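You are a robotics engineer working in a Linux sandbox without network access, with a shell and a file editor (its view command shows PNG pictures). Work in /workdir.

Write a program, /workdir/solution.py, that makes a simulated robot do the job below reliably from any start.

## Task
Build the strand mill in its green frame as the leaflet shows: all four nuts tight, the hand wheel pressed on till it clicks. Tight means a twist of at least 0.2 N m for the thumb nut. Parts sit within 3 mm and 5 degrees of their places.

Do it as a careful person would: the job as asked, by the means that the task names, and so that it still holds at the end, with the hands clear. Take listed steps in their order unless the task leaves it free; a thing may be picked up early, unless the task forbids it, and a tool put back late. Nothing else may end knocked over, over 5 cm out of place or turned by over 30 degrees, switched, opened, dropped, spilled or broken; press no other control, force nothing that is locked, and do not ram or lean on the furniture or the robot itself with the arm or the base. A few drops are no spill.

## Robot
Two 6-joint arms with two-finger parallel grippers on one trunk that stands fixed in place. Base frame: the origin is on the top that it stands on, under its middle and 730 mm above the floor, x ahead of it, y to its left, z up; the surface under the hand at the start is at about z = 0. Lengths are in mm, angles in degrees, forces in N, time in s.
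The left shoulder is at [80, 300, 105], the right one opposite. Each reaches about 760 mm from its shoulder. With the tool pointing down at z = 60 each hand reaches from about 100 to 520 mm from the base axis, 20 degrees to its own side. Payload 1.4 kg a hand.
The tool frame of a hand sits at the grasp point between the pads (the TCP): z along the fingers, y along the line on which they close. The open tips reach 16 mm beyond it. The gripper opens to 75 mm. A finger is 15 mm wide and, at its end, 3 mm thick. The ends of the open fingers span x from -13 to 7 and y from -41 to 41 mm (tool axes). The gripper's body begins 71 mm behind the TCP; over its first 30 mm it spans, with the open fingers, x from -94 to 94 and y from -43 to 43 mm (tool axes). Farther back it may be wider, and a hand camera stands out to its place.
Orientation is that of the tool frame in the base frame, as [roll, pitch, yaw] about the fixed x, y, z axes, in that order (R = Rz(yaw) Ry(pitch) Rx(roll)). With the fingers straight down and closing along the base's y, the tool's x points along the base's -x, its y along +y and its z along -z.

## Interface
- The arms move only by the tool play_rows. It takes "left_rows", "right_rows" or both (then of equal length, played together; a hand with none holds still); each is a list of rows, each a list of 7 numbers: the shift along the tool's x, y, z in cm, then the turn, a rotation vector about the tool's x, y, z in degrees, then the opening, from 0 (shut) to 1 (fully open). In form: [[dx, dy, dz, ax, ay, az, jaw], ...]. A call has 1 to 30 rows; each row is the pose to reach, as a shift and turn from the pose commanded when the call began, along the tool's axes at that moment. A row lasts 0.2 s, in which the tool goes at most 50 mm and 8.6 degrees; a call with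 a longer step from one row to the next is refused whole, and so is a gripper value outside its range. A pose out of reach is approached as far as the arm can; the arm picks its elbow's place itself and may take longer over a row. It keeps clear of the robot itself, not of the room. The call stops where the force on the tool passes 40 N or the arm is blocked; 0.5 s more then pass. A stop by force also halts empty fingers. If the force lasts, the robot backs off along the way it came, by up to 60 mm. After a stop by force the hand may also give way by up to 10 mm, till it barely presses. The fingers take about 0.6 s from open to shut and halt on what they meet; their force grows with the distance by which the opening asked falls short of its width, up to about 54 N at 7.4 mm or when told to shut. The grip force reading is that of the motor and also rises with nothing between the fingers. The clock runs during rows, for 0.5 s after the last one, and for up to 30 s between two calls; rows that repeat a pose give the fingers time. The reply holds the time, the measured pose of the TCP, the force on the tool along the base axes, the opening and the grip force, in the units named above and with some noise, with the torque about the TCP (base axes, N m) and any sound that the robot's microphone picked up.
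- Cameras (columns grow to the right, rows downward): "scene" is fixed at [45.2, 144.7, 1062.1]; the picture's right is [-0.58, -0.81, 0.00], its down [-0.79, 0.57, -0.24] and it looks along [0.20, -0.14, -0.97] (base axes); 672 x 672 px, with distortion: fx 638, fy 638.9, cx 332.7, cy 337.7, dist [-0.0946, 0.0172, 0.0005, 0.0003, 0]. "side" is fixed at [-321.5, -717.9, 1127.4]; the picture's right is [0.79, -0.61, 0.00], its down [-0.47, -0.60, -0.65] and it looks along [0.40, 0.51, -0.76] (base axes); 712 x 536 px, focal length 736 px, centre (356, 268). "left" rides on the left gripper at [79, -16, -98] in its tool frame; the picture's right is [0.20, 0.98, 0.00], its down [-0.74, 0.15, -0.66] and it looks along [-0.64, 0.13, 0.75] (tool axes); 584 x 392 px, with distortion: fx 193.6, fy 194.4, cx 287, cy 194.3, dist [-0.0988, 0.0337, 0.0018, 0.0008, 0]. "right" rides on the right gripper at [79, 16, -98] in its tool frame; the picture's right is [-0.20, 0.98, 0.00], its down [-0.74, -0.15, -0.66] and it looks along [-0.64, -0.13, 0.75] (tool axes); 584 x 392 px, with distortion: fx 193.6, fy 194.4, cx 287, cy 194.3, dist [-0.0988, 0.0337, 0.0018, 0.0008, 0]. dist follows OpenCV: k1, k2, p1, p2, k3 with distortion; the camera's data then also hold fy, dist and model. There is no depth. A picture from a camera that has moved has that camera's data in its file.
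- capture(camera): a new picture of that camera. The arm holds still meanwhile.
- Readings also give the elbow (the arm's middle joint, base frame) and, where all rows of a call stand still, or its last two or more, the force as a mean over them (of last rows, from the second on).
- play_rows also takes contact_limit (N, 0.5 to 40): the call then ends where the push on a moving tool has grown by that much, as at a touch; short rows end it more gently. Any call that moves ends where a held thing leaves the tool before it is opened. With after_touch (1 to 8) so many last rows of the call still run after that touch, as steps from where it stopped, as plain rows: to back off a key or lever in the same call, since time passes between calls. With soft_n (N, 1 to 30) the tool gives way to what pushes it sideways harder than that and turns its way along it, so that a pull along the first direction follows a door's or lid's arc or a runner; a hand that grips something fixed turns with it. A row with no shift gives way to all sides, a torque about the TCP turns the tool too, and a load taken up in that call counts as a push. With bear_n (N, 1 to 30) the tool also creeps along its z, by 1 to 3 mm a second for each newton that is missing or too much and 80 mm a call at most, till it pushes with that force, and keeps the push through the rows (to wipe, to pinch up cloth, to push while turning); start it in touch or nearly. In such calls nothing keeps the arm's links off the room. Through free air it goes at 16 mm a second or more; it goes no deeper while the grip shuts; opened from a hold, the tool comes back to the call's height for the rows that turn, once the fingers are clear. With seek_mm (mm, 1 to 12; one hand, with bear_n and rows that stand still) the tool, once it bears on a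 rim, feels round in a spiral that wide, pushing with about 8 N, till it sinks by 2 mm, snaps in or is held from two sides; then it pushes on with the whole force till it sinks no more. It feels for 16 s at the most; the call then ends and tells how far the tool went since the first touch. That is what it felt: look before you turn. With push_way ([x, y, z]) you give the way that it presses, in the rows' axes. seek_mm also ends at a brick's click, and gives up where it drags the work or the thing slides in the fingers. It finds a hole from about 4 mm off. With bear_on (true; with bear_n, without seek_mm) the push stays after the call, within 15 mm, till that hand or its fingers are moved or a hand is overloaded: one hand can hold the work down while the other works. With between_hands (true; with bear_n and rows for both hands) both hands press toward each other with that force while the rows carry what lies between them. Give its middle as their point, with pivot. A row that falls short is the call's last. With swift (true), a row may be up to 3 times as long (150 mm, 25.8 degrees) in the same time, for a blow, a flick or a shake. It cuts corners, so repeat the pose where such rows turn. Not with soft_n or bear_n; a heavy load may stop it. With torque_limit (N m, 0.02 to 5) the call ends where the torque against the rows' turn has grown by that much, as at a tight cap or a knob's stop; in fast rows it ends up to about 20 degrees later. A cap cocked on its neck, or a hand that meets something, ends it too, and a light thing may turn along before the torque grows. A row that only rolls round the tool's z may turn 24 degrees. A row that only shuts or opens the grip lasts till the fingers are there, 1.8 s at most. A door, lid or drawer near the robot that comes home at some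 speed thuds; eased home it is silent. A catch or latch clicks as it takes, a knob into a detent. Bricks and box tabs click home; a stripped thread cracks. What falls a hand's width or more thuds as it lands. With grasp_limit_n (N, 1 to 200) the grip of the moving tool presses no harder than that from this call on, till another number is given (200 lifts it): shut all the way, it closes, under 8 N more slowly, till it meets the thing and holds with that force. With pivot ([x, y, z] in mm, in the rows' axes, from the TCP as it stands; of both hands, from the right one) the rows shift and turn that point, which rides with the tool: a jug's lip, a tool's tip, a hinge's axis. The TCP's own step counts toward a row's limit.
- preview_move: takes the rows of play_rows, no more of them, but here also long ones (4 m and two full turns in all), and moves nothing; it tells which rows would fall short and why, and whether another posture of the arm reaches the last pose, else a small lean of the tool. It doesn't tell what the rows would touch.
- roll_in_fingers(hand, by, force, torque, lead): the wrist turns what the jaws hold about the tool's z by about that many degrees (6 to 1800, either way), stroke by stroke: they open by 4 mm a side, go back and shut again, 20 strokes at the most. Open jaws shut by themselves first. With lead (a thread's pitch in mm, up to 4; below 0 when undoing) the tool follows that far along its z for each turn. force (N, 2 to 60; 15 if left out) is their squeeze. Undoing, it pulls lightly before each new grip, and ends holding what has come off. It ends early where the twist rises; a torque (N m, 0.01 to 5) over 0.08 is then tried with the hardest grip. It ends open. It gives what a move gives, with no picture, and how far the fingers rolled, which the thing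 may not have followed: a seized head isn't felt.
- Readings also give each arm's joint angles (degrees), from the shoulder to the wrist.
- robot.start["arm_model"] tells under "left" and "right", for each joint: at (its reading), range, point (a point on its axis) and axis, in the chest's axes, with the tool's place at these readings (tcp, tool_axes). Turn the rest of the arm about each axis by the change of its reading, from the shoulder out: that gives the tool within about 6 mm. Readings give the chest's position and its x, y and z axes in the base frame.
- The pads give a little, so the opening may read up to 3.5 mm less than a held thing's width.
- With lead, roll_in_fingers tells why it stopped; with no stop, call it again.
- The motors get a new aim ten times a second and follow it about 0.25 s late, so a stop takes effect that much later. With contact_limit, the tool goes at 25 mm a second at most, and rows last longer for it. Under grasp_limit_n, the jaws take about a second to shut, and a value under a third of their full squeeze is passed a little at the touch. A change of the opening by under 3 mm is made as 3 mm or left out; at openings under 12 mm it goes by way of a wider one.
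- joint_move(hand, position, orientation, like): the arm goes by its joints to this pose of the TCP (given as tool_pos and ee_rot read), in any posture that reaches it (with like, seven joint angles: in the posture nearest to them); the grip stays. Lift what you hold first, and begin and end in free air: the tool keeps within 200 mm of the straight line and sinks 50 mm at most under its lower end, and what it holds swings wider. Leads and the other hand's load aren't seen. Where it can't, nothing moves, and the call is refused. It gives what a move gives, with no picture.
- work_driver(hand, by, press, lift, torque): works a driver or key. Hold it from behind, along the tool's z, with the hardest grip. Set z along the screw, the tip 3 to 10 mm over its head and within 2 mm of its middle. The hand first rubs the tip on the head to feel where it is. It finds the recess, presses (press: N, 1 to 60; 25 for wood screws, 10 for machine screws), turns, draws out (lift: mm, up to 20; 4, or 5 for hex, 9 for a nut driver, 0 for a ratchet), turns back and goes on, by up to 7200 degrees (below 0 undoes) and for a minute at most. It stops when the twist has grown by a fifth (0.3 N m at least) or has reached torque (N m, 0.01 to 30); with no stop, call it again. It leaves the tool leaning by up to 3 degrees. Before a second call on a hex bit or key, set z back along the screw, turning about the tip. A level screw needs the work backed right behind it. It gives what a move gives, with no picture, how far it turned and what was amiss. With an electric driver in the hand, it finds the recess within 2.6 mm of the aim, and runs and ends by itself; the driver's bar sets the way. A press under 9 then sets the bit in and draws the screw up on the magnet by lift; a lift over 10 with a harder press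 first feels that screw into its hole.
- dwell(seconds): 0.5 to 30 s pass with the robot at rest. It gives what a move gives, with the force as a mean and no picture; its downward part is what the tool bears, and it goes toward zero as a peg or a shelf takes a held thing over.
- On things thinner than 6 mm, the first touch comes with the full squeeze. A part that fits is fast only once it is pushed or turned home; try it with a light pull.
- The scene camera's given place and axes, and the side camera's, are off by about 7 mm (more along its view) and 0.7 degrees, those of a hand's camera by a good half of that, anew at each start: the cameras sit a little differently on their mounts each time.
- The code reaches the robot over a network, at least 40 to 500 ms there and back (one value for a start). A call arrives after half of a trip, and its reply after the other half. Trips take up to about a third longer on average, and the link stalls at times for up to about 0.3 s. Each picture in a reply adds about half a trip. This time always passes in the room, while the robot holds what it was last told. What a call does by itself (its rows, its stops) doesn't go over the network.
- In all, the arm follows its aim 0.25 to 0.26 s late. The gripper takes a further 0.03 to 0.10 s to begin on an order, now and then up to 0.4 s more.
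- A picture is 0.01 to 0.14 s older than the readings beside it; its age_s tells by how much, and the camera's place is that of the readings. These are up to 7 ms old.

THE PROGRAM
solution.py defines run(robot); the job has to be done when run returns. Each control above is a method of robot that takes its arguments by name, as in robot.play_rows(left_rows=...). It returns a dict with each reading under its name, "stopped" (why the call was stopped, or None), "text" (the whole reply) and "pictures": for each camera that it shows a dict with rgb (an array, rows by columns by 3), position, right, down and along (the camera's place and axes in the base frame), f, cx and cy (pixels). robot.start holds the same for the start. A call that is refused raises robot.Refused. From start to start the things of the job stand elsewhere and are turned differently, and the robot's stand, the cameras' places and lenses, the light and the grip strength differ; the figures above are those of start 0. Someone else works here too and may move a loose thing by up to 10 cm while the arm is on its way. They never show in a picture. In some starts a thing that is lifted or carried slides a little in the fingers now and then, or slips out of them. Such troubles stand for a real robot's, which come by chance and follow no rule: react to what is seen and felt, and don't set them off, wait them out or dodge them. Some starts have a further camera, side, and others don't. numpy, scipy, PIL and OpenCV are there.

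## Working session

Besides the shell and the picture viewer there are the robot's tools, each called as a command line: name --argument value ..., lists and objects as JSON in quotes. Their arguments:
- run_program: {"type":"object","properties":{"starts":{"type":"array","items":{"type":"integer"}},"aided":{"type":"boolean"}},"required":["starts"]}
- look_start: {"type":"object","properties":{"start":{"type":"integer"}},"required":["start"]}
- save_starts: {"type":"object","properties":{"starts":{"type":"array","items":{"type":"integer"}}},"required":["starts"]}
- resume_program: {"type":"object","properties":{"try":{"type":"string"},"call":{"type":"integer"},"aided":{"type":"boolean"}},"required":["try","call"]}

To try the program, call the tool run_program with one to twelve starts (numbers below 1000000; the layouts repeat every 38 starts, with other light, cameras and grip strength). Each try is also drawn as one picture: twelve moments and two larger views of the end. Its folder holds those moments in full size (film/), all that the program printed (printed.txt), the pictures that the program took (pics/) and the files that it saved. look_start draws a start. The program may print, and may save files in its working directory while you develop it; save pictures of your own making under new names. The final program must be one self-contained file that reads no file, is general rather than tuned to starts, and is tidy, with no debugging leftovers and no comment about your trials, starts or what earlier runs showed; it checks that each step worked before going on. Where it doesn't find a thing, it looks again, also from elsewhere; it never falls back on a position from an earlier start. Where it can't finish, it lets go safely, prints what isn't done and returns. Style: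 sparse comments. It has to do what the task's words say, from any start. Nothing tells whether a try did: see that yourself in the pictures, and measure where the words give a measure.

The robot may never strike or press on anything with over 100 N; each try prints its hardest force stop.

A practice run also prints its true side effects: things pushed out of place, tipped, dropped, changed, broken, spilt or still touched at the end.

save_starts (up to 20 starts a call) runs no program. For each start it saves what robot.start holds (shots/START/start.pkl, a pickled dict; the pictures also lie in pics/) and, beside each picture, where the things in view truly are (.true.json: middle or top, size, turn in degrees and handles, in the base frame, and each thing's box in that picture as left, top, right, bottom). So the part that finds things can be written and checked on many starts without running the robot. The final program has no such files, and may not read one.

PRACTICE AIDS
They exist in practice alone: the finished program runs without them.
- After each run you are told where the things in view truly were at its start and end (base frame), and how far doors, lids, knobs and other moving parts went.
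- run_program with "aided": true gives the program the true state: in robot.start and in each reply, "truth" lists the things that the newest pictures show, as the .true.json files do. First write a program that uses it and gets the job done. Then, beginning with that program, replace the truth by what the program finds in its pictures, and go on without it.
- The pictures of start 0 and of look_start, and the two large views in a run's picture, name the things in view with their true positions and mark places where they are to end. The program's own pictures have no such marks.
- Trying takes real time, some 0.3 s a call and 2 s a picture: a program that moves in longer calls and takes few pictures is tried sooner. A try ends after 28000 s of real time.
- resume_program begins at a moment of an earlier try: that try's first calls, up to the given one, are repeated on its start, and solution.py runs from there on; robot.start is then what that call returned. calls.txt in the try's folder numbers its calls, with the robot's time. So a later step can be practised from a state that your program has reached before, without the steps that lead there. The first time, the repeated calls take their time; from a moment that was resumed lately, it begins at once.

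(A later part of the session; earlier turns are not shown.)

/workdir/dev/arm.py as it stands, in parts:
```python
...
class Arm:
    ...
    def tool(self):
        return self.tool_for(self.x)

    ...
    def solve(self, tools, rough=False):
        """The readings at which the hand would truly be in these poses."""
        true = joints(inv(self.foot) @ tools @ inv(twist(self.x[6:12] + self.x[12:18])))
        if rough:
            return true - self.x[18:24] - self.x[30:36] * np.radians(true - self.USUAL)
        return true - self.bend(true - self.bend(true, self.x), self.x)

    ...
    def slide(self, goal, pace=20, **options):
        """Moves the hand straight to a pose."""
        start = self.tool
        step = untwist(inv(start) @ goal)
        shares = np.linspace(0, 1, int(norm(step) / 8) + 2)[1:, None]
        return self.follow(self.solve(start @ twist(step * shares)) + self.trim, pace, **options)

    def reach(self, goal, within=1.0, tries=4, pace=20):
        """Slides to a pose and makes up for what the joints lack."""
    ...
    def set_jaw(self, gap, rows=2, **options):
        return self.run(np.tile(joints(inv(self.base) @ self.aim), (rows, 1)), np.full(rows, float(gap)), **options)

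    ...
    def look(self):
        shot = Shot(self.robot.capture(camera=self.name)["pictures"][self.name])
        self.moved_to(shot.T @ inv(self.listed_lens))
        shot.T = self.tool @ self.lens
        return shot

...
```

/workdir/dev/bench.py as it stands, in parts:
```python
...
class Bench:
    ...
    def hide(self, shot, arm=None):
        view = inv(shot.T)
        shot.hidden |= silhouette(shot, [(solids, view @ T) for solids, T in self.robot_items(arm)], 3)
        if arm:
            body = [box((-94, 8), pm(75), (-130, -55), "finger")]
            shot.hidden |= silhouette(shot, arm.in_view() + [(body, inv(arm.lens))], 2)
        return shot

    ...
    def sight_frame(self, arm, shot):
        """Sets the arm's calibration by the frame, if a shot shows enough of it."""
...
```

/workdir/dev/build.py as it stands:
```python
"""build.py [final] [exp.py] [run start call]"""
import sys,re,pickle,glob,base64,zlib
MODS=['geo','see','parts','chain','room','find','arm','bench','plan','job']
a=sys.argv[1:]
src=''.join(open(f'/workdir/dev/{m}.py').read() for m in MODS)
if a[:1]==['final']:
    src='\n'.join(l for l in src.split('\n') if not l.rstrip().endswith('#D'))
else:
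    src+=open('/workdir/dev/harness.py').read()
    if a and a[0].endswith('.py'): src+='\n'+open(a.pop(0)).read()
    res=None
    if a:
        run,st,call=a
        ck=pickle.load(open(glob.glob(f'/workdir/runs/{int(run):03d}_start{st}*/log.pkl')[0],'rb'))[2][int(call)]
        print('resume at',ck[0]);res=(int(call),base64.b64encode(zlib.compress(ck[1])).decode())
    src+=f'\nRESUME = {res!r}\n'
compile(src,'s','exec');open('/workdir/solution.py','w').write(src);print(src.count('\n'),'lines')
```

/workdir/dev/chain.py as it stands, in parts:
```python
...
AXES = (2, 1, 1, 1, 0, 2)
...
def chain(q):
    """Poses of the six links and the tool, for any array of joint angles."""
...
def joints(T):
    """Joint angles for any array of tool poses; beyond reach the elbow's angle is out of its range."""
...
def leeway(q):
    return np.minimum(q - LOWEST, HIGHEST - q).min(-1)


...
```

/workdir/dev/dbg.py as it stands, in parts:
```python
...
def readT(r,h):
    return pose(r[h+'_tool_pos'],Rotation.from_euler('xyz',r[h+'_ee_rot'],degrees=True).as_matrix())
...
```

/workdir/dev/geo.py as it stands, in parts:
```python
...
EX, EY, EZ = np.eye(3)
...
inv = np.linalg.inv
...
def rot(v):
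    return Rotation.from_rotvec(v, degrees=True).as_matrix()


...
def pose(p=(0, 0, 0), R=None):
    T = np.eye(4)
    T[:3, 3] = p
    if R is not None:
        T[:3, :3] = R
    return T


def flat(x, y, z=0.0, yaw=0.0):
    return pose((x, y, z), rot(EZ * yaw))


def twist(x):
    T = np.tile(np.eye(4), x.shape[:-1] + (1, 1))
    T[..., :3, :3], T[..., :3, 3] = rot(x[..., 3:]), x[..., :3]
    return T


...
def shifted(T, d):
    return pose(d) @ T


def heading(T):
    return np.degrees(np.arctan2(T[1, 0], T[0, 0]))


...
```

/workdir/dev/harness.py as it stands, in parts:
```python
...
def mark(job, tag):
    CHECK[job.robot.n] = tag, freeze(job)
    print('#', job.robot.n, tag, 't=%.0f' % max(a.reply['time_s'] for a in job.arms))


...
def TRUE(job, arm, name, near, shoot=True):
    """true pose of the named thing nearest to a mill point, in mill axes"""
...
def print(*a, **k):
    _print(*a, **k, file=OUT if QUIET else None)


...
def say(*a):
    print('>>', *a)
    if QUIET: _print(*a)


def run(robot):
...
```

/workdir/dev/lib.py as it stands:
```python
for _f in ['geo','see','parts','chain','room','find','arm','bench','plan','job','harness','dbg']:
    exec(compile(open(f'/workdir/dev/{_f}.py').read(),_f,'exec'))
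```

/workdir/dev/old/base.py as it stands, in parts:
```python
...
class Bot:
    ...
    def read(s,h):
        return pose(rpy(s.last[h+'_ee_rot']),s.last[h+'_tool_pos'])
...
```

View /workdir/m1.png

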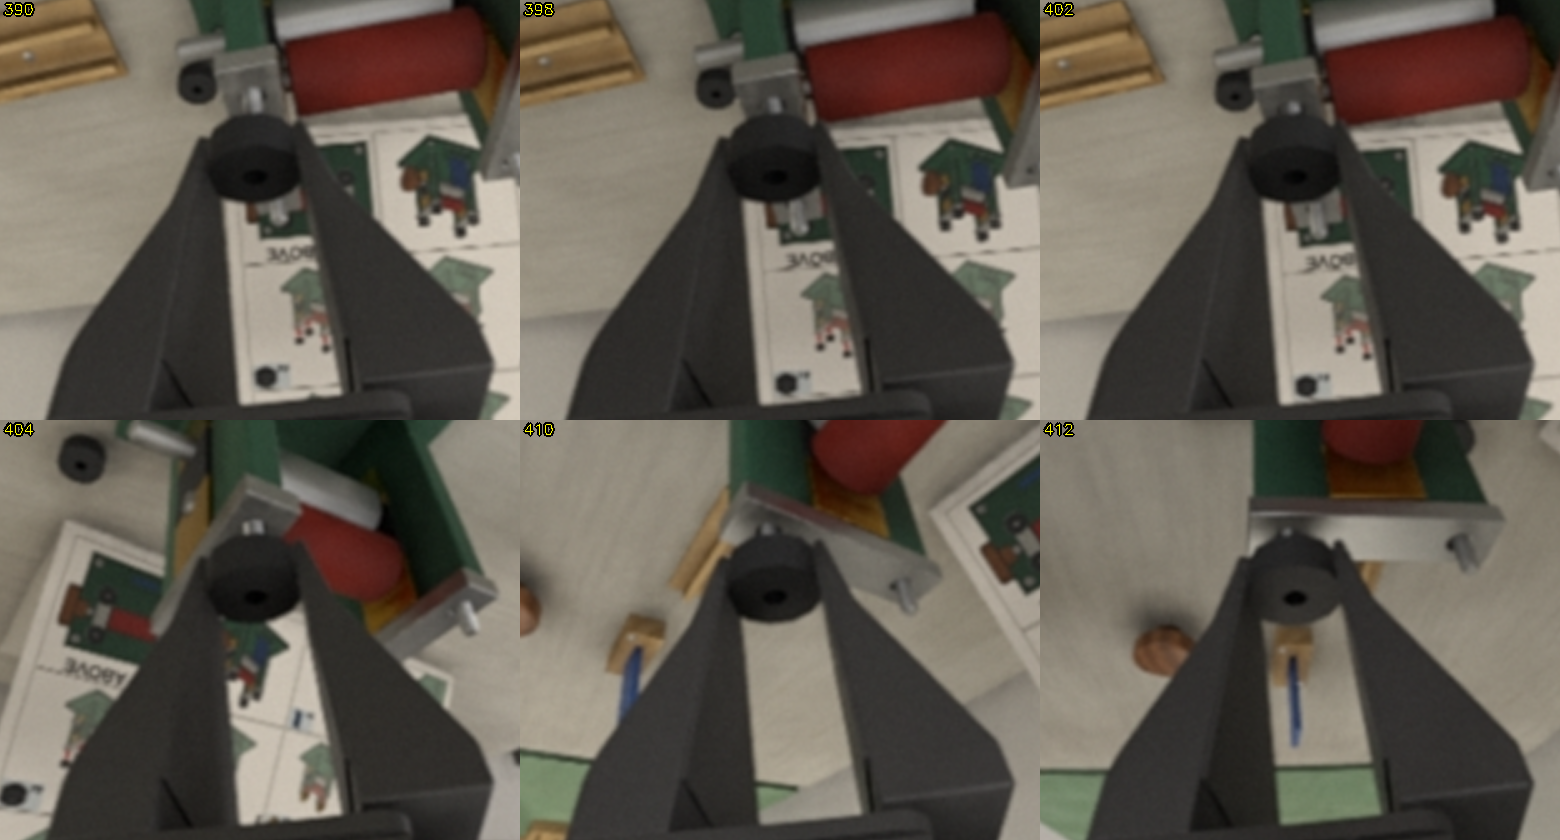

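```bash
cd /workdir/dev; cat > x3.py <<'E'
def experiment(job):
    job._F=flat(335,-90)
    move=job.move; arm=move.arm; seat=move.seat; T=move.T
    def tell(tag):
        r=arm.reply
        f=arm.force;tq=np.array(r[arm.name+'_wrist_torque']);N=arm.tool@arm.grip
        t=TRUE(job,arm,'nut',T[:3,3])
        say(tag,'nut',N[:3,3].round(1),'%.0f'%heading(N),'gap',arm.gap,'F',f,'tq',tq,'true',*t[:3])
    def at(x,h): return shifted(T@pose(R=rot(T[:3,:3].T@EZ*x)),EZ*h)@inv(arm.grip)
    def turn(a,b,h):
        tools=np.array([at(x,h) for x in np.linspace(a,b,int(abs(b-a)/6)+2)[1:]])
        qs=arm.solve(tools)+arm.trim
        print('leeway',leeway(qs).min())
        arm.run(np.vstack([qs,qs[-1]]))
    turn(0,90,16);tell('ccw')
    for h in (10,7,5,3,1):
        arm.slide(at(90,h),4);tell('h%d'%h)
    for a in (90,60,30,0):
        turn(a,a-30,2);tell('cw%d'%(a-30))
    arm.slide(at(-30,10),4);tell('pull')
    arm.slide(at(-30,5),4);tell('back')
    mark(job,'turned')
E
python3 build.py x3.py 13 0 388
```

```text
resume at over front right thumb nut
1838 lines
```

resume_program --try "013_start0" --call 388 --aided true

```text
start 0: the program ran to its end; ended at 499 s after 24 calls; force stops 0; side effects: sm nut0 is still touched; picture: runs/015_start0/film.png
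truly, at the start (base frame, mm): brass bearing block middle [187.0, 70.0, 13.0], turned -85.0 degrees; black spacer block middle [121.0, 129.0, 16.0], turned -109.0 degrees; brass bearing block middle [382.0, 41.0, 13.0], turned -79.0 degrees; brass bearing block middle [121.0, 46.0, 13.0], turned 6.0 degrees; black spacer block middle [95.0, -152.0, 16.0], turned 145.0 degrees; brass bearing block middle [285.0, 135.0, 13.0], turned -94.0 degrees; steel roller middle [253.0, 234.0, 25.0], turned 0.0 degrees; red rubber roller middle [317.0, 245.0, 25.0], turned 0.0 degrees; clamp bar middle [365.0, -246.0, 18.0], turned -90.0 degrees; clamp bar middle [365.0, -304.0, 18.0], turned -90.0 degrees; blue strand guide middle [335.0, -410.0, 46.0], turned -90.0 degrees; thumb nut middle [493.0, -278.0, 8.0], turned 157.0 degrees; thumb nut middle [406.0, -181.0, 8.0], turned -20.0 degrees; thumb nut middle [241.0, 37.0, 8.0], turned 27.0 degrees; thumb nut middle [132.0, -243.0, 8.0], turned 78.0 degrees; wooden hand wheel middle [228.0, -381.0, 16.0], turned -35.0 degrees
truly, at the end (base frame, mm): brass bearing block middle [335.0, -45.0, 58.0], turned -90.0 degrees; black spacer block middle [335.0, -135.0, 87.0], turned 90.0 degrees; brass bearing block middle [335.0, -135.0, 115.0], turned -90.0 degrees; brass bearing block middle [335.0, -135.0, 58.0], turned -90.0 degrees; black spacer block middle [335.0, -45.0, 87.0], turned -90.0 degrees; brass bearing block middle [335.0, -45.0, 115.0], turned -90.0 degrees; steel roller middle [335.0, -102.0, 71.0], turned 180.0 degrees; red rubber roller middle [335.0, -89.0, 102.0], turned -180.0 degrees; clamp bar middle [336.0, -45.0, 133.0], turned -90.0 degrees; clamp bar middle [334.0, -135.0, 133.0], turned -91.0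 degrees; blue strand guide middle [335.0, -410.0, 46.0], turned -90.0 degrees; thumb nut middle [309.0, -135.0, 150.0], turned 130.0 degrees; thumb nut middle [406.0, -181.0, 8.0], turned -20.0 degrees; thumb nut middle [241.0, 37.0, 8.0], turned 27.0 degrees; thumb nut middle [132.0, -243.0, 8.0], turned 78.0 degrees; wooden hand wheel middle [228.0, -381.0, 16.0], turned -35.0 degrees
ccw nut [-24.5 -46.4 160.8] 90 gap 23.8 F [0.2 0.1 0.2] tq [-0.03  0.01  0.  ] true [-25. -48. 161.] -107.0 0
h10 nut [-24.9 -45.9 155.8] 90 gap 23.8 F [1.7 0.8 4.1] tq [0.01 0.04 0.  ] true [-25. -48. 157.] -107.0 0
h7 nut [-24.6 -46.1 154.9] 90 gap 23.8 F [ 0.5  0.6 12.5] tq [0.   0.06 0.  ] true [-25. -48. 156.] -107.0 1
h5 nut [-24.7 -46.  154.6] 90 gap 23.8 F [ 0.  -0.5 14.6] tq [-0.02  0.08  0.02] true [-25. -48. 156.] -107.0 1
h3 nut [-24.6 -46.1 154.3] 90 gap 23.8 F [ 0.1 -0.1 16.1] tq [0.03 0.09 0.05] true [-25. -48. 156.] -107.0 1
h1 nut [-24.7 -46.1 153.9] 90 gap 23.8 F [-1.2 -1.5 21.2] tq [0.02 0.09 0.07] true [-25. -48. 156.] -107.0 2
cw60 nut [-25.2 -46.6 153.8] 60 gap 23.8 F [-2.7 -1.6 20.2] tq [0.03 0.1  0.08] true [-26. -47. 156.] -137.0 1
cw30 nut [-25.2 -44.7 149.4] 30 gap 23.5 F [-0.5 -0.3  3.2] tq [ 0.02 -0.14  0.04] true [-26. -45. 150.] -168.0 0
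cw0 nut [-25.2 -44.7 149. ] 1 gap 23.5 F [-2.5 -1.6  3.4] tq [-0.08 -0.1   0.  ] true [-26. -45. 150.] 162.0 0
cw-30 nut [-25.  -44.2 148.7] -30 gap 23.5 F [-2.2 -3.3  3.3] tq [ 0.11 -0.2   0.08] true [-26. -45. 150.] 131.0 0
pull nut [-24.6 -44.4 150.4] -30 gap 23.2 F [ -4.7  -2.9 -16.3] tq [ 0.3  -0.57  0.01] true [-26. -45. 150.] 130.0 0
back nut [-24.9 -44.5 149.8] -30 gap 23.2 F [ 1.1  1.1 -0.8] tq [ 0.12 -0.31  0.03] true [-26. -45. 150.] 130.0 0
calls 412 cpu 0
```

```bash
cd /workdir/dev; tail -3 ../runs/015_start0/calls.txt | cut -c1-200; cat > x3.py <<'E'
def experiment(job):
    move=job.move; arm=move.arm; seat=move.seat; T=move.T
    def tell(tag):
        r=arm.reply
        f=arm.force;tq=np.array(r[arm.name+'_wrist_torque']);N=arm.tool@arm.grip
        t=TRUE(job,arm,'nut',T[:3,3])
        say(tag,'nut',N[:3,3].round(1),'%.1f'%heading(N),'gap',arm.gap,r[arm.name+'_finger_force'],'F',f,'tq',tq,'true',*t[:3])
        return t
    def at(x,h): return shifted(T@pose(R=rot(T[:3,:3].T@EZ*x)),EZ*h)@inv(arm.grip)
    def rows(a,b,h):
        return arm.solve(np.array([at(x,h) for x in np.linspace(a,b,int(abs(b-a)/8)+2)[1:]]))+arm.trim
    last=None
    for k in range(24):
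        arm.set_jaw(36,2)
        arm.run(rows(-30,90,2.5))
        if k<2: job.sight_frame(arm,job.hide(arm.look(),arm))
        arm.set_jaw(0,3,grasp_limit_n=20)
        q=rows(90,-30,2.5)
        arm.run(np.vstack([q,q[-1]]))
        t=tell('s%d'%k)
        mark(job,'stroke')
        if last and abs((t[1]-last[1]+180)%360-180)<30: break
        last=t
E
python3 build.py x3.py 15 0 412
```

```text
410 497.9 s capture
411 499.1 s play_rows
412 499.1 s capture
resume at turned
1839 lines
```

resume_program --try "015_start0" --call 412 --aided true

```text
start 0: the program ran to its end; ended at 715 s after 96 calls; force stops 0; side effects: sm nut0 is still touched; picture: runs/016_start0/film.png
truly, at the start (base frame, mm): brass bearing block middle [187.0, 70.0, 13.0], turned -85.0 degrees; black spacer block middle [121.0, 129.0, 16.0], turned -109.0 degrees; brass bearing block middle [382.0, 41.0, 13.0], turned -79.0 degrees; brass bearing block middle [121.0, 46.0, 13.0], turned 6.0 degrees; black spacer block middle [95.0, -152.0, 16.0], turned 145.0 degrees; brass bearing block middle [285.0, 135.0, 13.0], turned -94.0 degrees; steel roller middle [253.0, 234.0, 25.0], turned 0.0 degrees; red rubber roller middle [317.0, 245.0, 25.0], turned 0.0 degrees; clamp bar middle [365.0, -246.0, 18.0], turned -90.0 degrees; clamp bar middle [365.0, -304.0, 18.0], turned -90.0 degrees; blue strand guide middle [335.0, -410.0, 46.0], turned -90.0 degrees; thumb nut middle [493.0, -278.0, 8.0], turned 157.0 degrees; thumb nut middle [406.0, -181.0, 8.0], turned -20.0 degrees; thumb nut middle [241.0, 37.0, 8.0], turned 27.0 degrees; thumb nut middle [132.0, -243.0, 8.0], turned 78.0 degrees; wooden hand wheel middle [228.0, -381.0, 16.0], turned -35.0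 degrees
truly, at the end (base frame, mm): brass bearing block middle [335.0, -45.0, 58.0], turned -90.0 degrees; black spacer block middle [335.0, -135.0, 87.0], turned 90.0 degrees; brass bearing block middle [335.0, -135.0, 115.0], turned -90.0 degrees; brass bearing block middle [335.0, -135.0, 58.0], turned -90.0 degrees; black spacer block middle [335.0, -45.0, 87.0], turned -90.0 degrees; brass bearing block middle [335.0, -45.0, 115.0], turned -90.0 degrees; steel roller middle [335.0, -102.0, 71.0], turned 180.0 degrees; red rubber roller middle [335.0, -89.0, 102.0], turned -180.0 degrees; clamp bar middle [336.0, -45.0, 133.0], turned -90.0 degrees; clamp bar middle [334.0, -135.0, 132.0], turned -91.0 degrees; blue strand guide middle [335.0, -410.0, 46.0], turned -90.0 degrees; thumb nut middle [309.0, -135.0, 144.0], turned -168.0 degrees; thumb nut middle [406.0, -181.0, 8.0], turned -20.0 degrees; thumb nut middle [241.0, 37.0, 8.0], turned 27.0 degrees; thumb nut middle [132.0, -243.0, 8.0], turned 78.0 degrees; wooden hand wheel middle [228.0, -381.0, 16.0], turned -35.0 degrees
s0 nut [-25.9 -44.2 147.7] -29.9 gap 25.0 16.3 F [-2.7 -2.4  0.4] tq [ 0.06 -0.06  0.03] true [-26. -45. 150.] 9.0 0
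s1 nut [-25.5 -44.8 147.9] -30.3 gap 24.8 16.7 F [2.  2.1 0. ] tq [ 0.03  0.03 -0.04] true [-26. -45. 150.] -109.0 0
s2 nut [-24.8 -45.  147.5] -30.2 gap 23.8 16.3 F [-3.6 -2.4 -0.9] tq [ 0.09 -0.02  0.02] true [-26. -45. 149.] 128.0 0
s3 nut [-24.7 -45.2 147.6] -30.3 gap 25.0 16.3 F [-0.2 -1.  -0.2] tq [ 0.02 -0.03  0.  ] true [-26. -45. 149.] 7.0 0
s4 nut [-25.3 -44.7 147.7] -30.2 gap 24.8 16.6 F [1.  0.2 1.4] tq [0.11 0.06 0.04] true [-26. -45. 149.] -111.0 0
s5 nut [-25.2 -45.  147.9] -29.9 gap 23.8 16.4 F [-0.7 -0.3  1.4] tq [ 0.13 -0.11  0.02] true [-26. -45. 148.] 128.0 0
s6 nut [-24.6 -44.9 147.8] -29.9 gap 25.0 15.9 F [-1.8 -2.   0. ] tq [ 0.04 -0.04  0.05] true [-26. -45. 148.] 8.0 0
s7 nut [-25.2 -44.9 147. ] -30.1 gap 24.8 16.6 F [-2.7 -2.  -0.6] tq [ 0.2  -0.07  0.05] true [-26. -45. 148.] -110.0 0
s8 nut [-25.4 -44.7 147.9] -30.1 gap 23.8 16.0 F [2.3 0.5 1.4] tq [0.01 0.01 0.02] true [-26. -45. 147.] 128.0 0
s9 nut [-24.7 -44.5 147.5] -30.2 gap 25.0 16.2 F [ 0.4 -1.1 -0.3] tq [ 0.09  0.03 -0.01] true [-26. -45. 147.] 7.0 0
s10 nut [-25.1 -44.9 147.3] -30.1 gap 24.8 16.4 F [-2.1 -2.9  0.6] tq [ 0.14 -0.12  0.1 ] true [-26. -45. 147.] -111.0 0
s11 nut [-26.3 -43.9 147.4] -30.0 gap 23.8 16.1 F [2.9 0.9 1.9] tq [-0.05  0.11  0.01] true [-26. -45. 146.] 128.0 0
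s12 nut [-25.4 -44.7 147.6] -30.4 gap 25.0 15.8 F [-0.8  0.3 -0.5] tq [ 0.08 -0.01 -0.01] true [-26. -45. 146.] 8.0 0
s13 nut [-25.2 -44.4 147.1] -29.8 gap 24.8 15.8 F [-1.7 -1.5 -0.1] tq [-0.07  0.09  0.11] true [-26. -45. 146.] -110.0 0
s14 nut [-24.7 -45.1 147. ] -30.3 gap 23.8 16.3 F [-1.8  1.1  0.1] tq [ 0.03 -0.08 -0.01] true [-26. -45. 145.] 128.0 0
s15 nut [-25.2 -45.1 146.8] -30.2 gap 25.0 15.9 F [-3.9 -2.1 -0.8] tq [ 0.15 -0.13  0.11] true [-26. -45. 145.] 8.0 0
s16 nut [-25.2 -44.5 146.9] -30.1 gap 24.8 16.1 F [-3.6 -3.2 -0.1] tq [ 0.18 -0.07  0.07] true [-26. -45. 145.] -110.0 0
s17 nut [-20.8 -46.8 148. ] -28.5 gap 24.8 20.3 F [-0.4 -3.6  0.1] tq [ 0.34 -0.17  0.38] true [-26. -45. 144.] -168.0 0
508 lution.py", line 892, in run
    raise Trouble(f"the {self.name} arm was stopped: {self.reply['stopped']}")
<run_path>.Trouble: the right arm was stopped: stopped in row 17 (right hand): the held thing left the tool; the commanded pose is now the measured one

calls 508 cpu 1
```

```bash
cd /workdir/dev; grep "^#" ../runs/016_start0/out.txt | tail -3; cat > x3.py <<'E'
def experiment(job):
    move=job.move; arm=move.arm; seat=move.seat; T=move.T
    def tell(tag):
        r=arm.reply
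        f=arm.force;tq=np.array(r[arm.name+'_wrist_torque']);N=arm.tool@arm.grip
        t=TRUE(job,arm,'nut',T[:3,3])
        say(tag,N[:3,3].round(1),'%.1f'%heading(N),arm.gap,r[arm.name+'_finger_force'],'F',f,'tq',tq,'true',t[1],r['stopped'] or '',[l for l in r['text'].split('\n') if 'sound' in l or 'crack' in l])
        return t
    def at(x,h): return shifted(T@pose(R=rot(T[:3,:3].T@EZ*x)),EZ*h)@inv(arm.grip)
    def rows(a,b,h,step=8):
        return arm.solve(np.array([at(x,h) for x in np.linspace(a,b,int(abs(b-a)/step)+2)[1:]]))+arm.trim
    arm.set_jaw(36,2)
    arm.run(rows(-30,90,2.5))
    arm.set_jaw(0,3,grasp_limit_n=200)
    a=90
    for b in list(range(55,5,-3)):
        q=rows(a,b,2.5);a=b
        arm.run(np.vstack([q,q[-1]]))
        tell('%d'%b)
E
python3 build.py x3.py 16 0 $(grep "^#" ../runs/016_start0/out.txt | tail -2 | head -1 | cut -d' ' -f2)
```

```text
# 494 stroke t=681
# 499 stroke t=692
# 504 stroke t=704
resume at stroke
1835 lines
```

resume_program --try "016_start0" --call 499 --aided true

```text
start 0: the program ran to its end; ended at 717 s after 37 calls; force stops 0; side effects: sm nut0 is still touched; picture: runs/017_start0/film.png
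truly, at the start (base frame, mm): brass bearing block middle [187.0, 70.0, 13.0], turned -85.0 degrees; black spacer block middle [121.0, 129.0, 16.0], turned -109.0 degrees; brass bearing block middle [382.0, 41.0, 13.0], turned -79.0 degrees; brass bearing block middle [121.0, 46.0, 13.0], turned 6.0 degrees; black spacer block middle [95.0, -152.0, 16.0], turned 145.0 degrees; brass bearing block middle [285.0, 135.0, 13.0], turned -94.0 degrees; steel roller middle [253.0, 234.0, 25.0], turned 0.0 degrees; red rubber roller middle [317.0, 245.0, 25.0], turned 0.0 degrees; clamp bar middle [365.0, -246.0, 18.0], turned -90.0 degrees; clamp bar middle [365.0, -304.0, 18.0], turned -90.0 degrees; blue strand guide middle [335.0, -410.0, 46.0], turned -90.0 degrees; thumb nut middle [493.0, -278.0, 8.0], turned 157.0 degrees; thumb nut middle [406.0, -181.0, 8.0], turned -20.0 degrees; thumb nut middle [241.0, 37.0, 8.0], turned 27.0 degrees; thumb nut middle [132.0, -243.0, 8.0], turned 78.0 degrees; wooden hand wheel middle [228.0, -381.0, 16.0], turned -35.0 degrees
truly, at the end (base frame, mm): brass bearing block middle [335.0, -45.0, 58.0], turned -90.0 degrees; black spacer block middle [335.0, -135.0, 87.0], turned 90.0 degrees; brass bearing block middle [335.0, -135.0, 115.0], turned -90.0 degrees; brass bearing block middle [335.0, -135.0, 58.0], turned -90.0 degrees; black spacer block middle [335.0, -45.0, 87.0], turned -90.0 degrees; brass bearing block middle [335.0, -45.0, 115.0], turned -90.0 degrees; steel roller middle [335.0, -102.0, 71.0], turned 180.0 degrees; red rubber roller middle [335.0, -89.0, 102.0], turned -180.0 degrees; clamp bar middle [336.0, -45.0, 133.0], turned -90.0 degrees; clamp bar middle [334.0, -135.0, 132.0], turned -91.0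 degrees; blue strand guide middle [335.0, -410.0, 46.0], turned -90.0 degrees; thumb nut middle [309.0, -135.0, 144.0], turned 172.0 degrees; thumb nut middle [406.0, -181.0, 8.0], turned -20.0 degrees; thumb nut middle [241.0, 37.0, 8.0], turned 27.0 degrees; thumb nut middle [132.0, -243.0, 8.0], turned 78.0 degrees; wooden hand wheel middle [228.0, -381.0, 16.0], turned -35.0 degrees
55 [-25.4 -45.6 147.3] 56.0 23.2 53.8 F [ 0.5 -0.4  3.6] tq [-0.04 -0.03  0.21] true -144.0  []
52 [-25.4 -45.3 147.7] 53.1 23.2 54.3 F [-1.5 -2.8  0.3] tq [0.37 0.14 0.19] true -147.0  []
49 [-25.4 -45.4 147.5] 50.4 23.2 53.7 F [-1.8 -1.9  1.1] tq [ 0.08 -0.04  0.21] true -150.0  []
46 [-25.7 -45.2 147.6] 47.5 23.2 53.5 F [-2.3 -3.2  1.3] tq [ 0.33 -0.17  0.25] true -153.0  []
43 [-25.7 -45.4 147.5] 44.7 23.2 53.7 F [ 1.5 -1.8  3.3] tq [0.38 0.17 0.29] true -156.0  []
40 [-25.7 -45.2 147.6] 41.9 23.2 53.8 F [-2.5 -2.9  0.1] tq [ 0.31 -0.02  0.33] true -159.0  []
37 [-25.7 -45.3 147.7] 39.1 23.2 54.2 F [-3.2 -3.8  0.7] tq [ 0.27 -0.05  0.4 ] true -161.0  []
34 [-25.7 -45.4 147.8] 36.4 23.2 54.1 F [1.8 0.4 1.7] tq [-0.06  0.03  0.36] true -164.0  []
31 [-25.8 -45.3 147.8] 33.6 23.2 53.5 F [ 3.2 -0.2  4.1] tq [0.07 0.04 0.41] true -167.0  []
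28 [-25.7 -45.5 147.8] 30.8 23.2 53.9 F [1.8 1.6 2.6] tq [-0.25  0.03  0.44] true -169.0  []
25 [-25.7 -45.4 147.8] 28.0 23.2 54.1 F [ 0.1 -0.4  0.2] tq [-0.06  0.    0.5 ] true -172.0  []
22 [-25.8 -45.4 148. ] 25.1 23.2 53.9 F [ 0.  -1.6  0.9] tq [ 0.29 -0.14  0.54] true -175.0  []
19 [-25.6 -45.8 147.9] 22.4 23.2 54.2 F [2.8 1.8 3.2] tq [-0.15 -0.06  0.54] true -178.0  []
16 [-25.3 -45.7 147.7] 20.1 23.2 53.6 F [-1.9  1.2 -0.3] tq [-0.46  0.1   0.57] true -180.0  []
13 [-25.3 -45.7 147.7] 16.9 23.2 54.2 F [-2.4  0.5 -0.4] tq [-0.48 -0.11  0.66] true 177.0  []
10 [-25.1 -45.9 147.6] 14.2 23.2 53.7 F [-2.1  0.3 -0.4] tq [-0.44  0.1   0.68] true 175.0  []
7 [-25.2 -45.8 147.5] 11.5 23.5 54.2 F [-1.6 -2.   0.3] tq [-0.05 -0.11  0.72] true 172.0  []
calls 536 cpu 0
```

```bash
cd /workdir/dev; cat > k1.py <<'E'
exec(open('lib.py').read())
def jac(q):
    L=chain(q);p=L[6,:3,3];ax=np.array([L[j,:3,AXES[j]] for j in range(6)])
    return np.vstack([np.cross(ax,p-L[:6,:3,3]).T/1000,ax.T])
X=[];Y=[]
base=Run(13,0).job(388).arms[1].base
for run in (15,16,17):
    R=Run(run,0);aim=None
    ns=sorted(R.log)
    j=Run({15:13,16:15,17:16}[run],0).job(ns[0]);aim=j.arms[1].aim
    for n in ns[1:]:
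        name,k,r=R.log[n]
        if name!='play_rows':continue
        row=np.array(k['right_rows'][-1]);aim=aim@twist(row[:6]*(10,10,10,1,1,1))
        if r['stopped']:break
        q=joints(inv(base)@readT(r,'right'));qa=joints(inv(base)@aim)
        w=np.r_[r['right_ft_force'],r['right_wrist_torque']]
        X.append(qa-q);Y.append(jac(q).T@w)
X=np.array(X);Y=np.array(Y)
for j in range(6):
    k,c=np.polyfit(X[:,j],Y[:,j],1);print(j,'K/deg %.3f K/rad %.1f off %.2f'%(k,k*57.3,c),'res %.3f'%np.std(Y[:,j]-k*X[:,j]-c),'range',X[:,j].min().round(2),X[:,j].max().round(2))
E
python3 k1.py
```

```text
0 K/deg -0.240 K/rad -13.8 off 0.12 res 0.283 range -0.12 0.39
1 K/deg -2.919 K/rad -167.2 off 0.05 res 0.836 range -0.47 1.19
2 K/deg -1.548 K/rad -88.7 off -0.06 res 1.196 range -0.57 0.6
3 K/deg 0.122 K/rad 7.0 off 0.15 res 0.492 range -0.71 0.72
4 K/deg -0.016 K/rad -0.9 off 0.02 res 0.106 range -0.86 0.77
5 K/deg -0.164 K/rad -9.4 off -0.04 res 0.075 range -4.83 0.55
```

```bash
cd /workdir/dev; cat > x3.py <<'E'
def experiment(job):
    job._F=flat(335,-90)
    move=job.move; arm=move.arm; seat=move.seat; T=move.T
    def tell(tag):
        r=arm.reply
        f=arm.force;tq=np.array(r[arm.name+'_wrist_torque']);N=arm.tool@arm.grip
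        txt=[l for l in r['text'].split('\n') if not l.startswith(('left','right','chest'))]
        t=TRUE(job,arm,'nut',T[:3,3])
        say(tag,'nut',N[:3,3].round(1),'gap',arm.gap,'F',f,'true',*t[:3],'aim-read',arm.aim[:3,3]-arm.read[:3,3],txt)
    G=shifted(T,(2.5,-2.5,13))@inv(arm.grip)
    arm.reach(G,0.7);tell('over')
    way=arm.aim[:3,:3].T@-EZ
    arm.set_jaw(0,2,bear_n=8,seek_mm=5,push_way=way.tolist());tell('seek')
    arm.set_jaw(0,2);tell('still')
    arm.set_jaw(36,2);tell('open')
E
python3 build.py x3.py 13 0 388
```

```text
resume at over front right thumb nut
1831 lines
```

resume_program --try "013_start0" --call 388 --aided true

```text
start 0: the program ran to its end; ended at 502 s after 11 calls; force stops 0; side effects: sm nut0 is still touched; picture: runs/018_start0/film.png
truly, at the start (base frame, mm): brass bearing block middle [187.0, 70.0, 13.0], turned -85.0 degrees; black spacer block middle [121.0, 129.0, 16.0], turned -109.0 degrees; brass bearing block middle [382.0, 41.0, 13.0], turned -79.0 degrees; brass bearing block middle [121.0, 46.0, 13.0], turned 6.0 degrees; black spacer block middle [95.0, -152.0, 16.0], turned 145.0 degrees; brass bearing block middle [285.0, 135.0, 13.0], turned -94.0 degrees; steel roller middle [253.0, 234.0, 25.0], turned 0.0 degrees; red rubber roller middle [317.0, 245.0, 25.0], turned 0.0 degrees; clamp bar middle [365.0, -246.0, 18.0], turned -90.0 degrees; clamp bar middle [365.0, -304.0, 18.0], turned -90.0 degrees; blue strand guide middle [335.0, -410.0, 46.0], turned -90.0 degrees; thumb nut middle [493.0, -278.0, 8.0], turned 157.0 degrees; thumb nut middle [406.0, -181.0, 8.0], turned -20.0 degrees; thumb nut middle [241.0, 37.0, 8.0], turned 27.0 degrees; thumb nut middle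 [132.0, -243.0, 8.0], turned 78.0 degrees; wooden hand wheel middle [228.0, -381.0, 16.0], turned -35.0 degrees
truly, at the end (base frame, mm): brass bearing block middle [335.0, -45.0, 58.0], turned -90.0 degrees; black spacer block middle [335.0, -135.0, 87.0], turned 90.0 degrees; brass bearing block middle [335.0, -135.0, 115.0], turned -90.0 degrees; brass bearing block middle [335.0, -135.0, 58.0], turned -90.0 degrees; black spacer block middle [335.0, -45.0, 87.0], turned -90.0 degrees; brass bearing block middle [335.0, -45.0, 115.0], turned -90.0 degrees; steel roller middle [335.0, -102.0, 71.0], turned 180.0 degrees; red rubber roller middle [335.0, -89.0, 102.0], turned -180.0 degrees; clamp bar middle [336.0, -45.0, 133.0], turned -90.0 degrees; clamp bar middle [334.0, -135.0, 133.0], turned -91.0 degrees; blue strand guide middle [335.0, -410.0, 46.0], turned -90.0 degrees; thumb nut middle [311.0, -138.0, 152.0], turned 150.0 degrees; thumb nut middle [406.0, -181.0, 8.0], turned -20.0 degrees; thumb nut middle [241.0, 37.0, 8.0], turned 27.0 degrees; thumb nut middle [132.0, -243.0, 8.0], turned 78.0 degrees; wooden hand wheel middle [228.0, -381.0, 16.0], turned -35.0 degrees
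over nut [-22.6 -47.1 157.1] gap 23.8 F [2.5 0.8 0.5] true [-23. -48. 158.] 163.0 1 aim-read [-1.22  0.31  0.13] ['time_s: 482.5']
seek nut [-24.6 -46.1 154.7] gap 23.8 F [-0.05 -0.27  9.46] true [-24. -48. 157.] 163.0 3 aim-read [ 1.45 -1.41  2.02] ['time_s: 499.7', 'the right tool went since the first touch: [-0.9, 0.6, 0.0]']
still nut [-24.7 -46.  154.7] gap 23.8 F [ 0.43 -3.71 10.84] true [-24. -48. 157.] 163.0 3 aim-read [ 1.55 -1.56  2.02] ['time_s: 500.8']
open nut [-32.7 -43.9 149.9] gap 35.8 F [ 0.58 -0.84  3.11] true [-24. -48. 152.] 150.0 30 aim-read [ 9.44 -3.66  7.19] ['time_s: 502.0']
calls 399 cpu 0
```

```bash
cd /workdir/dev; cat > x3.py <<'E'
def jac(q):
    L=chain(q);p=L[6,:3,3];ax=np.array([L[j,:3,AXES[j]] for j in range(6)])
    return np.vstack([np.cross(ax,p-L[:6,:3,3]).T/1000,ax.T])
def experiment(job):
    move=job.move; arm=move.arm; seat=move.seat; T=move.T
    arm.set_jaw(0,3,grasp_limit_n=200)
    q0=joints(inv(arm.base)@arm.aim);out=[]
    for j,d in enumerate((1.5,1,1,3,3)):
        for s in (0.5,1,0.5,0,-0.5,-1,-0.5,0):
            q=q0.copy();q[j]+=s*d
            arm.run(np.tile(q,(3,1)))
            r=arm.reply;w=np.r_[arm.force,r[arm.name+'_wrist_torque']]
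            out.append(np.r_[j,q-arm.q,jac(arm.q).T@w,w])
    out=np.array(out);print(out)
    for j in range(5):
        k,c=np.polyfit(out[:,1+j],out[:,7+j],1);say(j,'K/rad %.1f off %.2f'%(k*57.3,c),'res %.3f'%np.std(out[:,7+j]-k*out[:,1+j]-c),out[:,1+j].min().round(2),out[:,1+j].max().round(2))
E
python3 build.py x3.py 16 0 499
```

```text
resume at stroke
1832 lines
```

resume_program --try "016_start0" --call 499

```text
start 0: the program ran to its end; ended at 740 s after 41 calls; force stops 0; side effects: sm nut0 is still touched; picture: runs/019_start0/film.png
truly, at the start (base frame, mm): brass bearing block middle [187.0, 70.0, 13.0], turned -85.0 degrees; black spacer block middle [121.0, 129.0, 16.0], turned -109.0 degrees; brass bearing block middle [382.0, 41.0, 13.0], turned -79.0 degrees; brass bearing block middle [121.0, 46.0, 13.0], turned 6.0 degrees; black spacer block middle [95.0, -152.0, 16.0], turned 145.0 degrees; brass bearing block middle [285.0, 135.0, 13.0], turned -94.0 degrees; steel roller middle [253.0, 234.0, 25.0], turned 0.0 degrees; red rubber roller middle [317.0, 245.0, 25.0], turned 0.0 degrees; clamp bar middle [365.0, -246.0, 18.0], turned -90.0 degrees; clamp bar middle [365.0, -304.0, 18.0], turned -90.0 degrees; blue strand guide middle [335.0, -410.0, 46.0], turned -90.0 degrees; thumb nut middle [493.0, -278.0, 8.0], turned 157.0 degrees; thumb nut middle [406.0, -181.0, 8.0], turned -20.0 degrees; thumb nut middle [241.0, 37.0, 8.0], turned 27.0 degrees; thumb nut middle [132.0, -243.0, 8.0], turned 78.0 degrees; wooden hand wheel middle [228.0, -381.0, 16.0], turned -35.0 degrees
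truly, at the end (base frame, mm): brass bearing block middle [335.0, -45.0, 58.0], turned -90.0 degrees; black spacer block middle [335.0, -135.0, 87.0], turned 90.0 degrees; brass bearing block middle [335.0, -135.0, 115.0], turned -90.0 degrees; brass bearing block middle [335.0, -135.0, 58.0], turned -90.0 degrees; black spacer block middle [335.0, -45.0, 87.0], turned -90.0 degrees; brass bearing block middle [335.0, -45.0, 115.0], turned -90.0 degrees; steel roller middle [335.0, -102.0, 71.0], turned 180.0 degrees; red rubber roller middle [335.0, -89.0, 102.0], turned -180.0 degrees; clamp bar middle [336.0, -45.0, 133.0], turned -90.0 degrees; clamp bar middle [334.0, -135.0, 133.0], turned -91.0 degrees; blue strand guide middle [335.0, -410.0, 46.0], turned -90.0 degrees; thumb nut middle [309.0, -135.0, 145.0], turned -106.0 degrees; thumb nut middle [406.0, -181.0, 8.0], turned -20.0 degrees; thumb nut middle [241.0, 37.0, 8.0], turned 27.0 degrees; thumb nut middle [132.0, -243.0, 8.0], turned 78.0 degrees; wooden hand wheel middle [228.0, -381.0, 16.0], turned -35.0 degrees
0 K/rad -78.0 off 0.10 res 0.475 -0.26 0.46
1 K/rad -133.1 off -0.25 res 0.873 -0.63 0.75
2 K/rad -53.5 off -0.14 res 1.176 -0.45 0.52
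3 K/rad -18.9 off -0.11 res 0.588 -3.38 2.33
4 K/rad -9.4 off -0.02 res 0.153 -3.2 2.14
calls 540 cpu 0
```

```bash
cd /workdir; head -42 runs/019_start0/out.txt | cut -c1-140
```

```text
[[  0.     0.24   0.16  -0.21   0.06   0.23  -0.25  -1.17  -0.53  -0.39  -0.19  -0.25  -0.05   1.78  -3.44   0.73   0.51  -0.01  -0.01]
 [  0.     0.33   0.21  -0.16  -0.05   1.12  -0.02  -1.61  -0.51  -0.5   -0.4   -0.43  -0.09   3.08  -4.33   0.4    0.63  -0.04  -0.01]
 [  0.    -0.05   0.45  -0.45   0.18   1.04  -0.03   0.1   -0.53  -1.53  -0.97   0.01  -0.16   3.06   2.54   2.81  -0.06   0.02  -0.01]
 [  0.    -0.12   0.12  -0.1   -0.1    0.38  -0.13   0.67  -0.21   0.72   0.76   0.17   0.08  -4.25  -0.09  -0.34  -0.12  -0.22  -0.02]
 [  0.    -0.01   0.13  -0.18   0.    -0.85  -0.26   1.14   0.12   0.09   0.23   0.32  -0.01  -2.05   3.34   0.56  -0.44   0.03  -0.04]
 [  0.    -0.26   0.15  -0.2   -0.01  -1.61  -0.23   1.71  -0.05  -0.65  -0.29   0.72  -0.07  -1.03   5.99   1.81  -0.39   0.14   0.03]
 [  0.     0.16   0.13  -0.2    0.    -1.61  -0.2   -0.01  -0.21  -0.12  -0.09   0.15  -0.04  -0.27  -0.21   0.09   0.22  -0.06   0.  ]
 [  0.     0.29   0.09  -0.08  -0.08  -0.83  -0.11  -0.83  -0.32   0.42   0.5   -0.08   0.02  -0.91  -3.75  -0.11   0.42   0.04  -0.05]
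 [  1.     0.26   0.44  -0.03  -0.18  -0.75  -0.04  -0.33  -0.92   0.02   0.53   0.01   0.07  -2.24  -2.87   1.57   0.33  -0.13   0.01]
 [  1.     0.22   0.75   0.05  -0.34  -0.63  -0.03  -0.39  -2.5   -1.31   0.68  -0.04   0.12  -2.55  -3.35   7.41   0.27  -0.06   0.01]
 [  1.     0.27   0.46  -0.07  -0.21  -0.61  -0.03  -0.37  -0.82  -0.43   0.62  -0.29   0.13  -0.39  -1.59   4.04  -0.3    0.26  -0.04]
 [  1.     0.18  -0.03   0.02  -0.18  -0.57  -0.08  -0.16   0.19   0.15   0.15  -0.17   0.04   0.39  -0.3    0.05  -0.18   0.11  -0.02]
 [  1.     0.12  -0.23  -0.15  -0.04  -0.46  -0.09   0.09   0.92  -0.62  -1.14  -0.03  -0.15   4.64   3.45  -1.24  -0.21   0.17   0.01]
 [  1.     0.07  -0.63  -0.14  -0.02  -0.4   -0.07  -0.12   3.6    2.65  -0.22  -0.12  -0.01   2.65   1.31 -11.08  -0.22   0.23   0.  ]
 [  1.     0.12   0.01  -0.37   0.19  -0.35  -0.06   0.11   1.22  -0.52  -1.38  -0.    -0.25   5.08   4.04  -2.5   -0.16   0.09  -0.04]
 [  1.     0.07   0.09  -0.05  -0.15  -0.37   0.01  -0.32  -0.27   0.88   1.04  -0.09   0.18  -3.02  -3.32   0.03   0.09   0.03   0.  ]
 [  2.     0.08   0.25   0.19   0.05  -0.31   0.06   0.03  -0.23  -0.07   0.13  -0.01   0.03  -0.52  -0.27   0.69  -0.02  -0.02   0.01]
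 [  2.    -0.06   0.37   0.43   0.23  -0.21   0.09  -0.13  -3.09  -3.65  -0.79  -0.    -0.08   2.62   1.14  11.81   0.03   0.12   0.03]
 [  2.    -0.03   0.33   0.02   0.19  -0.21   0.06  -0.21  -1.55  -1.75  -0.28  -0.06  -0.04   1.29   0.08   6.05   0.     0.11  -0.01]
 [  2.     0.25   0.12  -0.12  -0.09  -0.28   0.02  -0.03  -0.18   0.12   0.17   0.02  -0.    -0.91  -0.65   0.06   0.08  -0.07  -0.02]
 [  2.    -0.09  -0.17  -0.21  -0.43  -0.17   0.2   -0.26   0.76   0.77  -0.01   0.01  -0.01   0.32  -0.86  -3.13   0.19   0.     0.01]
 [  2.     0.02  -0.43  -0.36  -0.74  -0.18   0.25  -0.18   2.9    4.13   1.31   0.01   0.15  -4.33  -3.55 -12.14   0.2   -0.14  -0.03]
 [  2.     0.01  -0.15  -0.16  -0.5   -0.17   0.2   -0.02   0.99  -0.34  -0.96  -0.05  -0.2    4.02   2.88  -1.76  -0.18   0.15  -0.06]
 [  2.     0.13  -0.07  -0.01  -0.21  -0.18   0.19  -0.03  -0.75  -0.45  -0.06   0.18  -0.09  -0.86  -0.56   1.4    0.32  -0.14  -0.04]
 [  3.     0.18  -0.03  -0.05   1.18  -0.25   0.06  -0.05  -0.83  -1.02  -0.57   0.14  -0.12   0.85   0.28   1.94   0.34  -0.17   0.02]
 [  3.    -0.17  -0.05   0.03   2.33  -0.12   0.18  -0.59  -0.17  -0.35  -0.37  -0.12  -0.07   1.69  -1.24   0.02   0.29  -0.04   0.  ]
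 [  3.     0.02  -0.3    0.34   0.76  -0.11   0.19  -0.3   -0.19   0.78   0.63  -0.01   0.07  -2.56  -2.9   -1.11   0.3   -0.16  -0.01]
 [  3.     0.19  -0.15   0.17  -0.39  -0.14   0.14   0.05  -0.56  -1.31  -0.68   0.04  -0.16   2.36   2.01   2.96  -0.07   0.09  -0.06]
 [  3.     0.05  -0.4    0.39  -1.97  -0.11  -0.18  -0.05  -0.81   0.74   0.98   0.13   0.09  -4.83  -3.36   0.11   0.38  -0.3   -0.02]
 [  3.     0.18  -0.36   0.41  -3.38  -0.18  -0.43   0.26  -0.27   0.95   1.07   0.1    0.1   -4.44  -1.72  -0.18  -0.02  -0.1   -0.06]
 [  3.     0.28  -0.47   0.52  -2.03  -0.33  -0.49   0.13  -0.4    0.51   0.7    0.12   0.04  -3.16  -1.39   0.31   0.09  -0.09  -0.05]
 [  3.     0.16  -0.34   0.31  -0.41  -0.24  -0.48   0.08  -0.74  -1.11  -0.51   0.16  -0.14   1.1    1.2    2.65   0.13  -0.01  -0.04]
 [  4.     0.22  -0.32   0.36  -0.45   0.81  -0.54  -0.1    0.19  -0.3   -0.42  -0.12  -0.09   1.67   0.88  -0.18  -0.09  -0.01  -0.04]
 [  4.     0.27  -0.19   0.23  -0.33   2.14  -0.52  -0.1    0.06  -0.81  -0.63  -0.33  -0.09   2.88   1.77   1.19  -0.37   0.01  -0.05]
 [  4.     0.13  -0.32   0.35  -0.45   0.81  -0.55  -0.39  -0.12  -0.    -0.06  -0.12  -0.04   0.27  -1.24  -0.29   0.17  -0.1   -0.03]
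 [  4.     0.46  -0.13   0.19  -0.31  -0.55  -0.53   0.24  -0.31  -1.09  -0.52   0.06  -0.07   2.16   2.4    2.73  -0.22   0.2    0.  ]
 [  4.     0.36  -0.12   0.19  -0.33  -1.93  -0.34   0.01  -0.24  -0.59  -0.48   0.29  -0.13   1.1    0.77   0.61   0.32   0.04   0.  ]
 [  4.     0.18  -0.11   0.12  -0.29  -3.2   -0.26   0.26  -0.31  -0.37  -0.21   0.52  -0.1   -0.22   0.84   0.69   0.39   0.11   0.01]
 [  4.     0.3   -0.18   0.24  -0.38  -1.79  -0.26   0.07  -0.57   0.51   0.66   0.27   0.06  -3.51  -2.13  -0.01   0.39  -0.16   0.01]
 [  4.     0.13   0.    -0.    -0.17  -0.35  -0.13  -0.13  -0.65  -0.81  -0.42   0.21  -0.08   0.88  -0.04   1.66   0.37  -0.02   0.03]]
>> 0 K/rad -78.0 off 0.10 res 0.475 -0.26 0.46
>> 1 K/rad -133.1 off -0.25 res 0.873 -0.63 0.75
```

```bash
cd /workdir/dev; cat p1.py p2.py; ls *.pkl ../*.pkl 2>/dev/null
```

```text
exec(open('/workdir/dev/lib.py').read())
import f2,io,contextlib
class FakeRobot:
    def preview_move(s,**k):return {'text':''}
KN={'brass':BRASS,'spacer':SPACER,'steel':STEEL,'red':RED,'clamp':BAR,'nut':NUT,'wheel':WHEEL,'guide':GUIDE}
def truthM(th):
    g=[t for t in th if 'guide' in t['name']][0]
    return flat(*g['centre'][:2],0,g['yaw']+90)@flat(0,320)
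def true_parts(th,Mt):
    out=[]
    for x in th:
        k=[v for n,v in KN.items() if n in x['name']]
        if not k:continue
        k=k[0];c=carry(inv(Mt),np.array(x['centre']));yaw=x['yaw']+90-heading(Mt)
        if k in(STEEL,RED):T=pose((c[0],335,25))
        elif k is WHEEL:T=flat(c[0],c[1],25)
        else:T=flat(*c,yaw)@pose(R=rot(OVER if x['tilt']>120 else UPRIGHT))
        out.append(Part(k,T))
    return out
def fake(n):
    r=FakeRobot();r.start=pickle.load(open(f'../shots/{n}/start.pkl','rb'))
    with contextlib.redirect_stdout(io.StringIO()):b=Job(r)
    th=f2.truth(n);Mt=truthM(th);b.margin=0
    for a in b.arms:a.origin=inv(Mt)@a.base;a.q=a.parked
    b.parts=true_parts(th,Mt);b.leaflet=f2.R[n][2] if n!=6 else flat(160,0)
    b.holders={HOLDERS[0]:flat(-50,335),HOLDERS[1]:flat(0,-320),HOLDERS[2]:flat(30,-185)}
    return b
if __name__=='__main__':
  for n in map(int,sys.argv[1:]) if sys.argv[1:] else f2.R:
    b=fake(n);o=[];t=time.time()
    for step in b.steps:
        for _ in range(10):
            empty=[s for s in step if not s.part]
            if not empty:break
            parts=[p for p in b.parts if p.state=='loose' and p.kind is step[0].kind]
            if not parts:o.append('none');break
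            m=b.plan(parts,empty)
            if m.cost==np.inf:o.append(step[0].kind.name[:3]+':----');break
            o.append('%s%s:%s%.0f'%('' if m.seat else '>',m.part.kind.name[:3],m.arm.name[0].upper(),m.cost)+('/%d'%m.fall if m.fall else ''))
            m.part.T=m.T
            if m.seat:m.seat.part=m.part;m.part.state='placed'
    print(n,*o,'%.0fs'%(time.time()-t),flush=True)
exec(open('/workdir/dev/p1.py').read().split("if __name__")[0])
def why(b,p):
  for a in b.arms:
    room=b.room(a,[p]);E=Ends(a,room,p.kind,p.T);o=[];idx=list(zip(*np.nonzero(np.isfinite(E.costs))))
    for k,g in idx[::max(1,len(idx)//150)]:
        T=E.tools[k,g];tools=np.array([shifted(T,EZ*z) for z in(1.5,15,LIFT)]);links=a.foot@chain(joints(inv(a.foot)@tools))
        d=[room.distance(s,P,True,w).min() for s,P,w in [(PALM,tools,3),(WRIST,tools,6),(LIMBS[3],links[:,3],10)]+[(FINGERS[s],tools@pose(EY*s*(opening(E.widths[g])-4)/2),0) for s in(-1,1)]]
        d.append(room.clearance(a,tools,opening(E.widths[g])-4).min())
        o.append((min(d),np.array(d).round(),T[:3,2].round(1),E.widths[g],a.solve(T).round()))
    for x in sorted(o,key=lambda x:-x[0])[:1]:print('  ',a.name,len(idx),*x[1:])
for n,kind in((21,SPACER),(23,STEEL),(25,NUT),(33,SPACER)):
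    b=fake(n)
    for p in b.parts:
        if p.kind is kind:
            step=[s for s in b.steps if s[0].kind is kind][0];b2=b.parts
            if kind is NUT: b.parts=[q for q in b2 if q.kind in(NUT,WHEEL,GUIDE)]
            if b.plan([p],step).cost==np.inf:
                print(n,kind.name,p.T[:3,3],round(heading(p.T)),'base',carry(b.arms[0].base@inv(b.arms[0].origin),p.T[:3,3]),'leaf',b.leaflet[:2,3],[(q.kind.name[:5],(q.T[:2,3]-p.T[:2,3]).round()) for q in b.parts if q is not p and norm(q.T[:2,3]-p.T[:2,3])<70]);why(b,p)
            b.parts=b2
ba2.pkl
cal.pkl
fing.pkl
fr.pkl
fr2.pkl
fr3.pkl
grip.pkl
mills.pkl
stats.pkl
```

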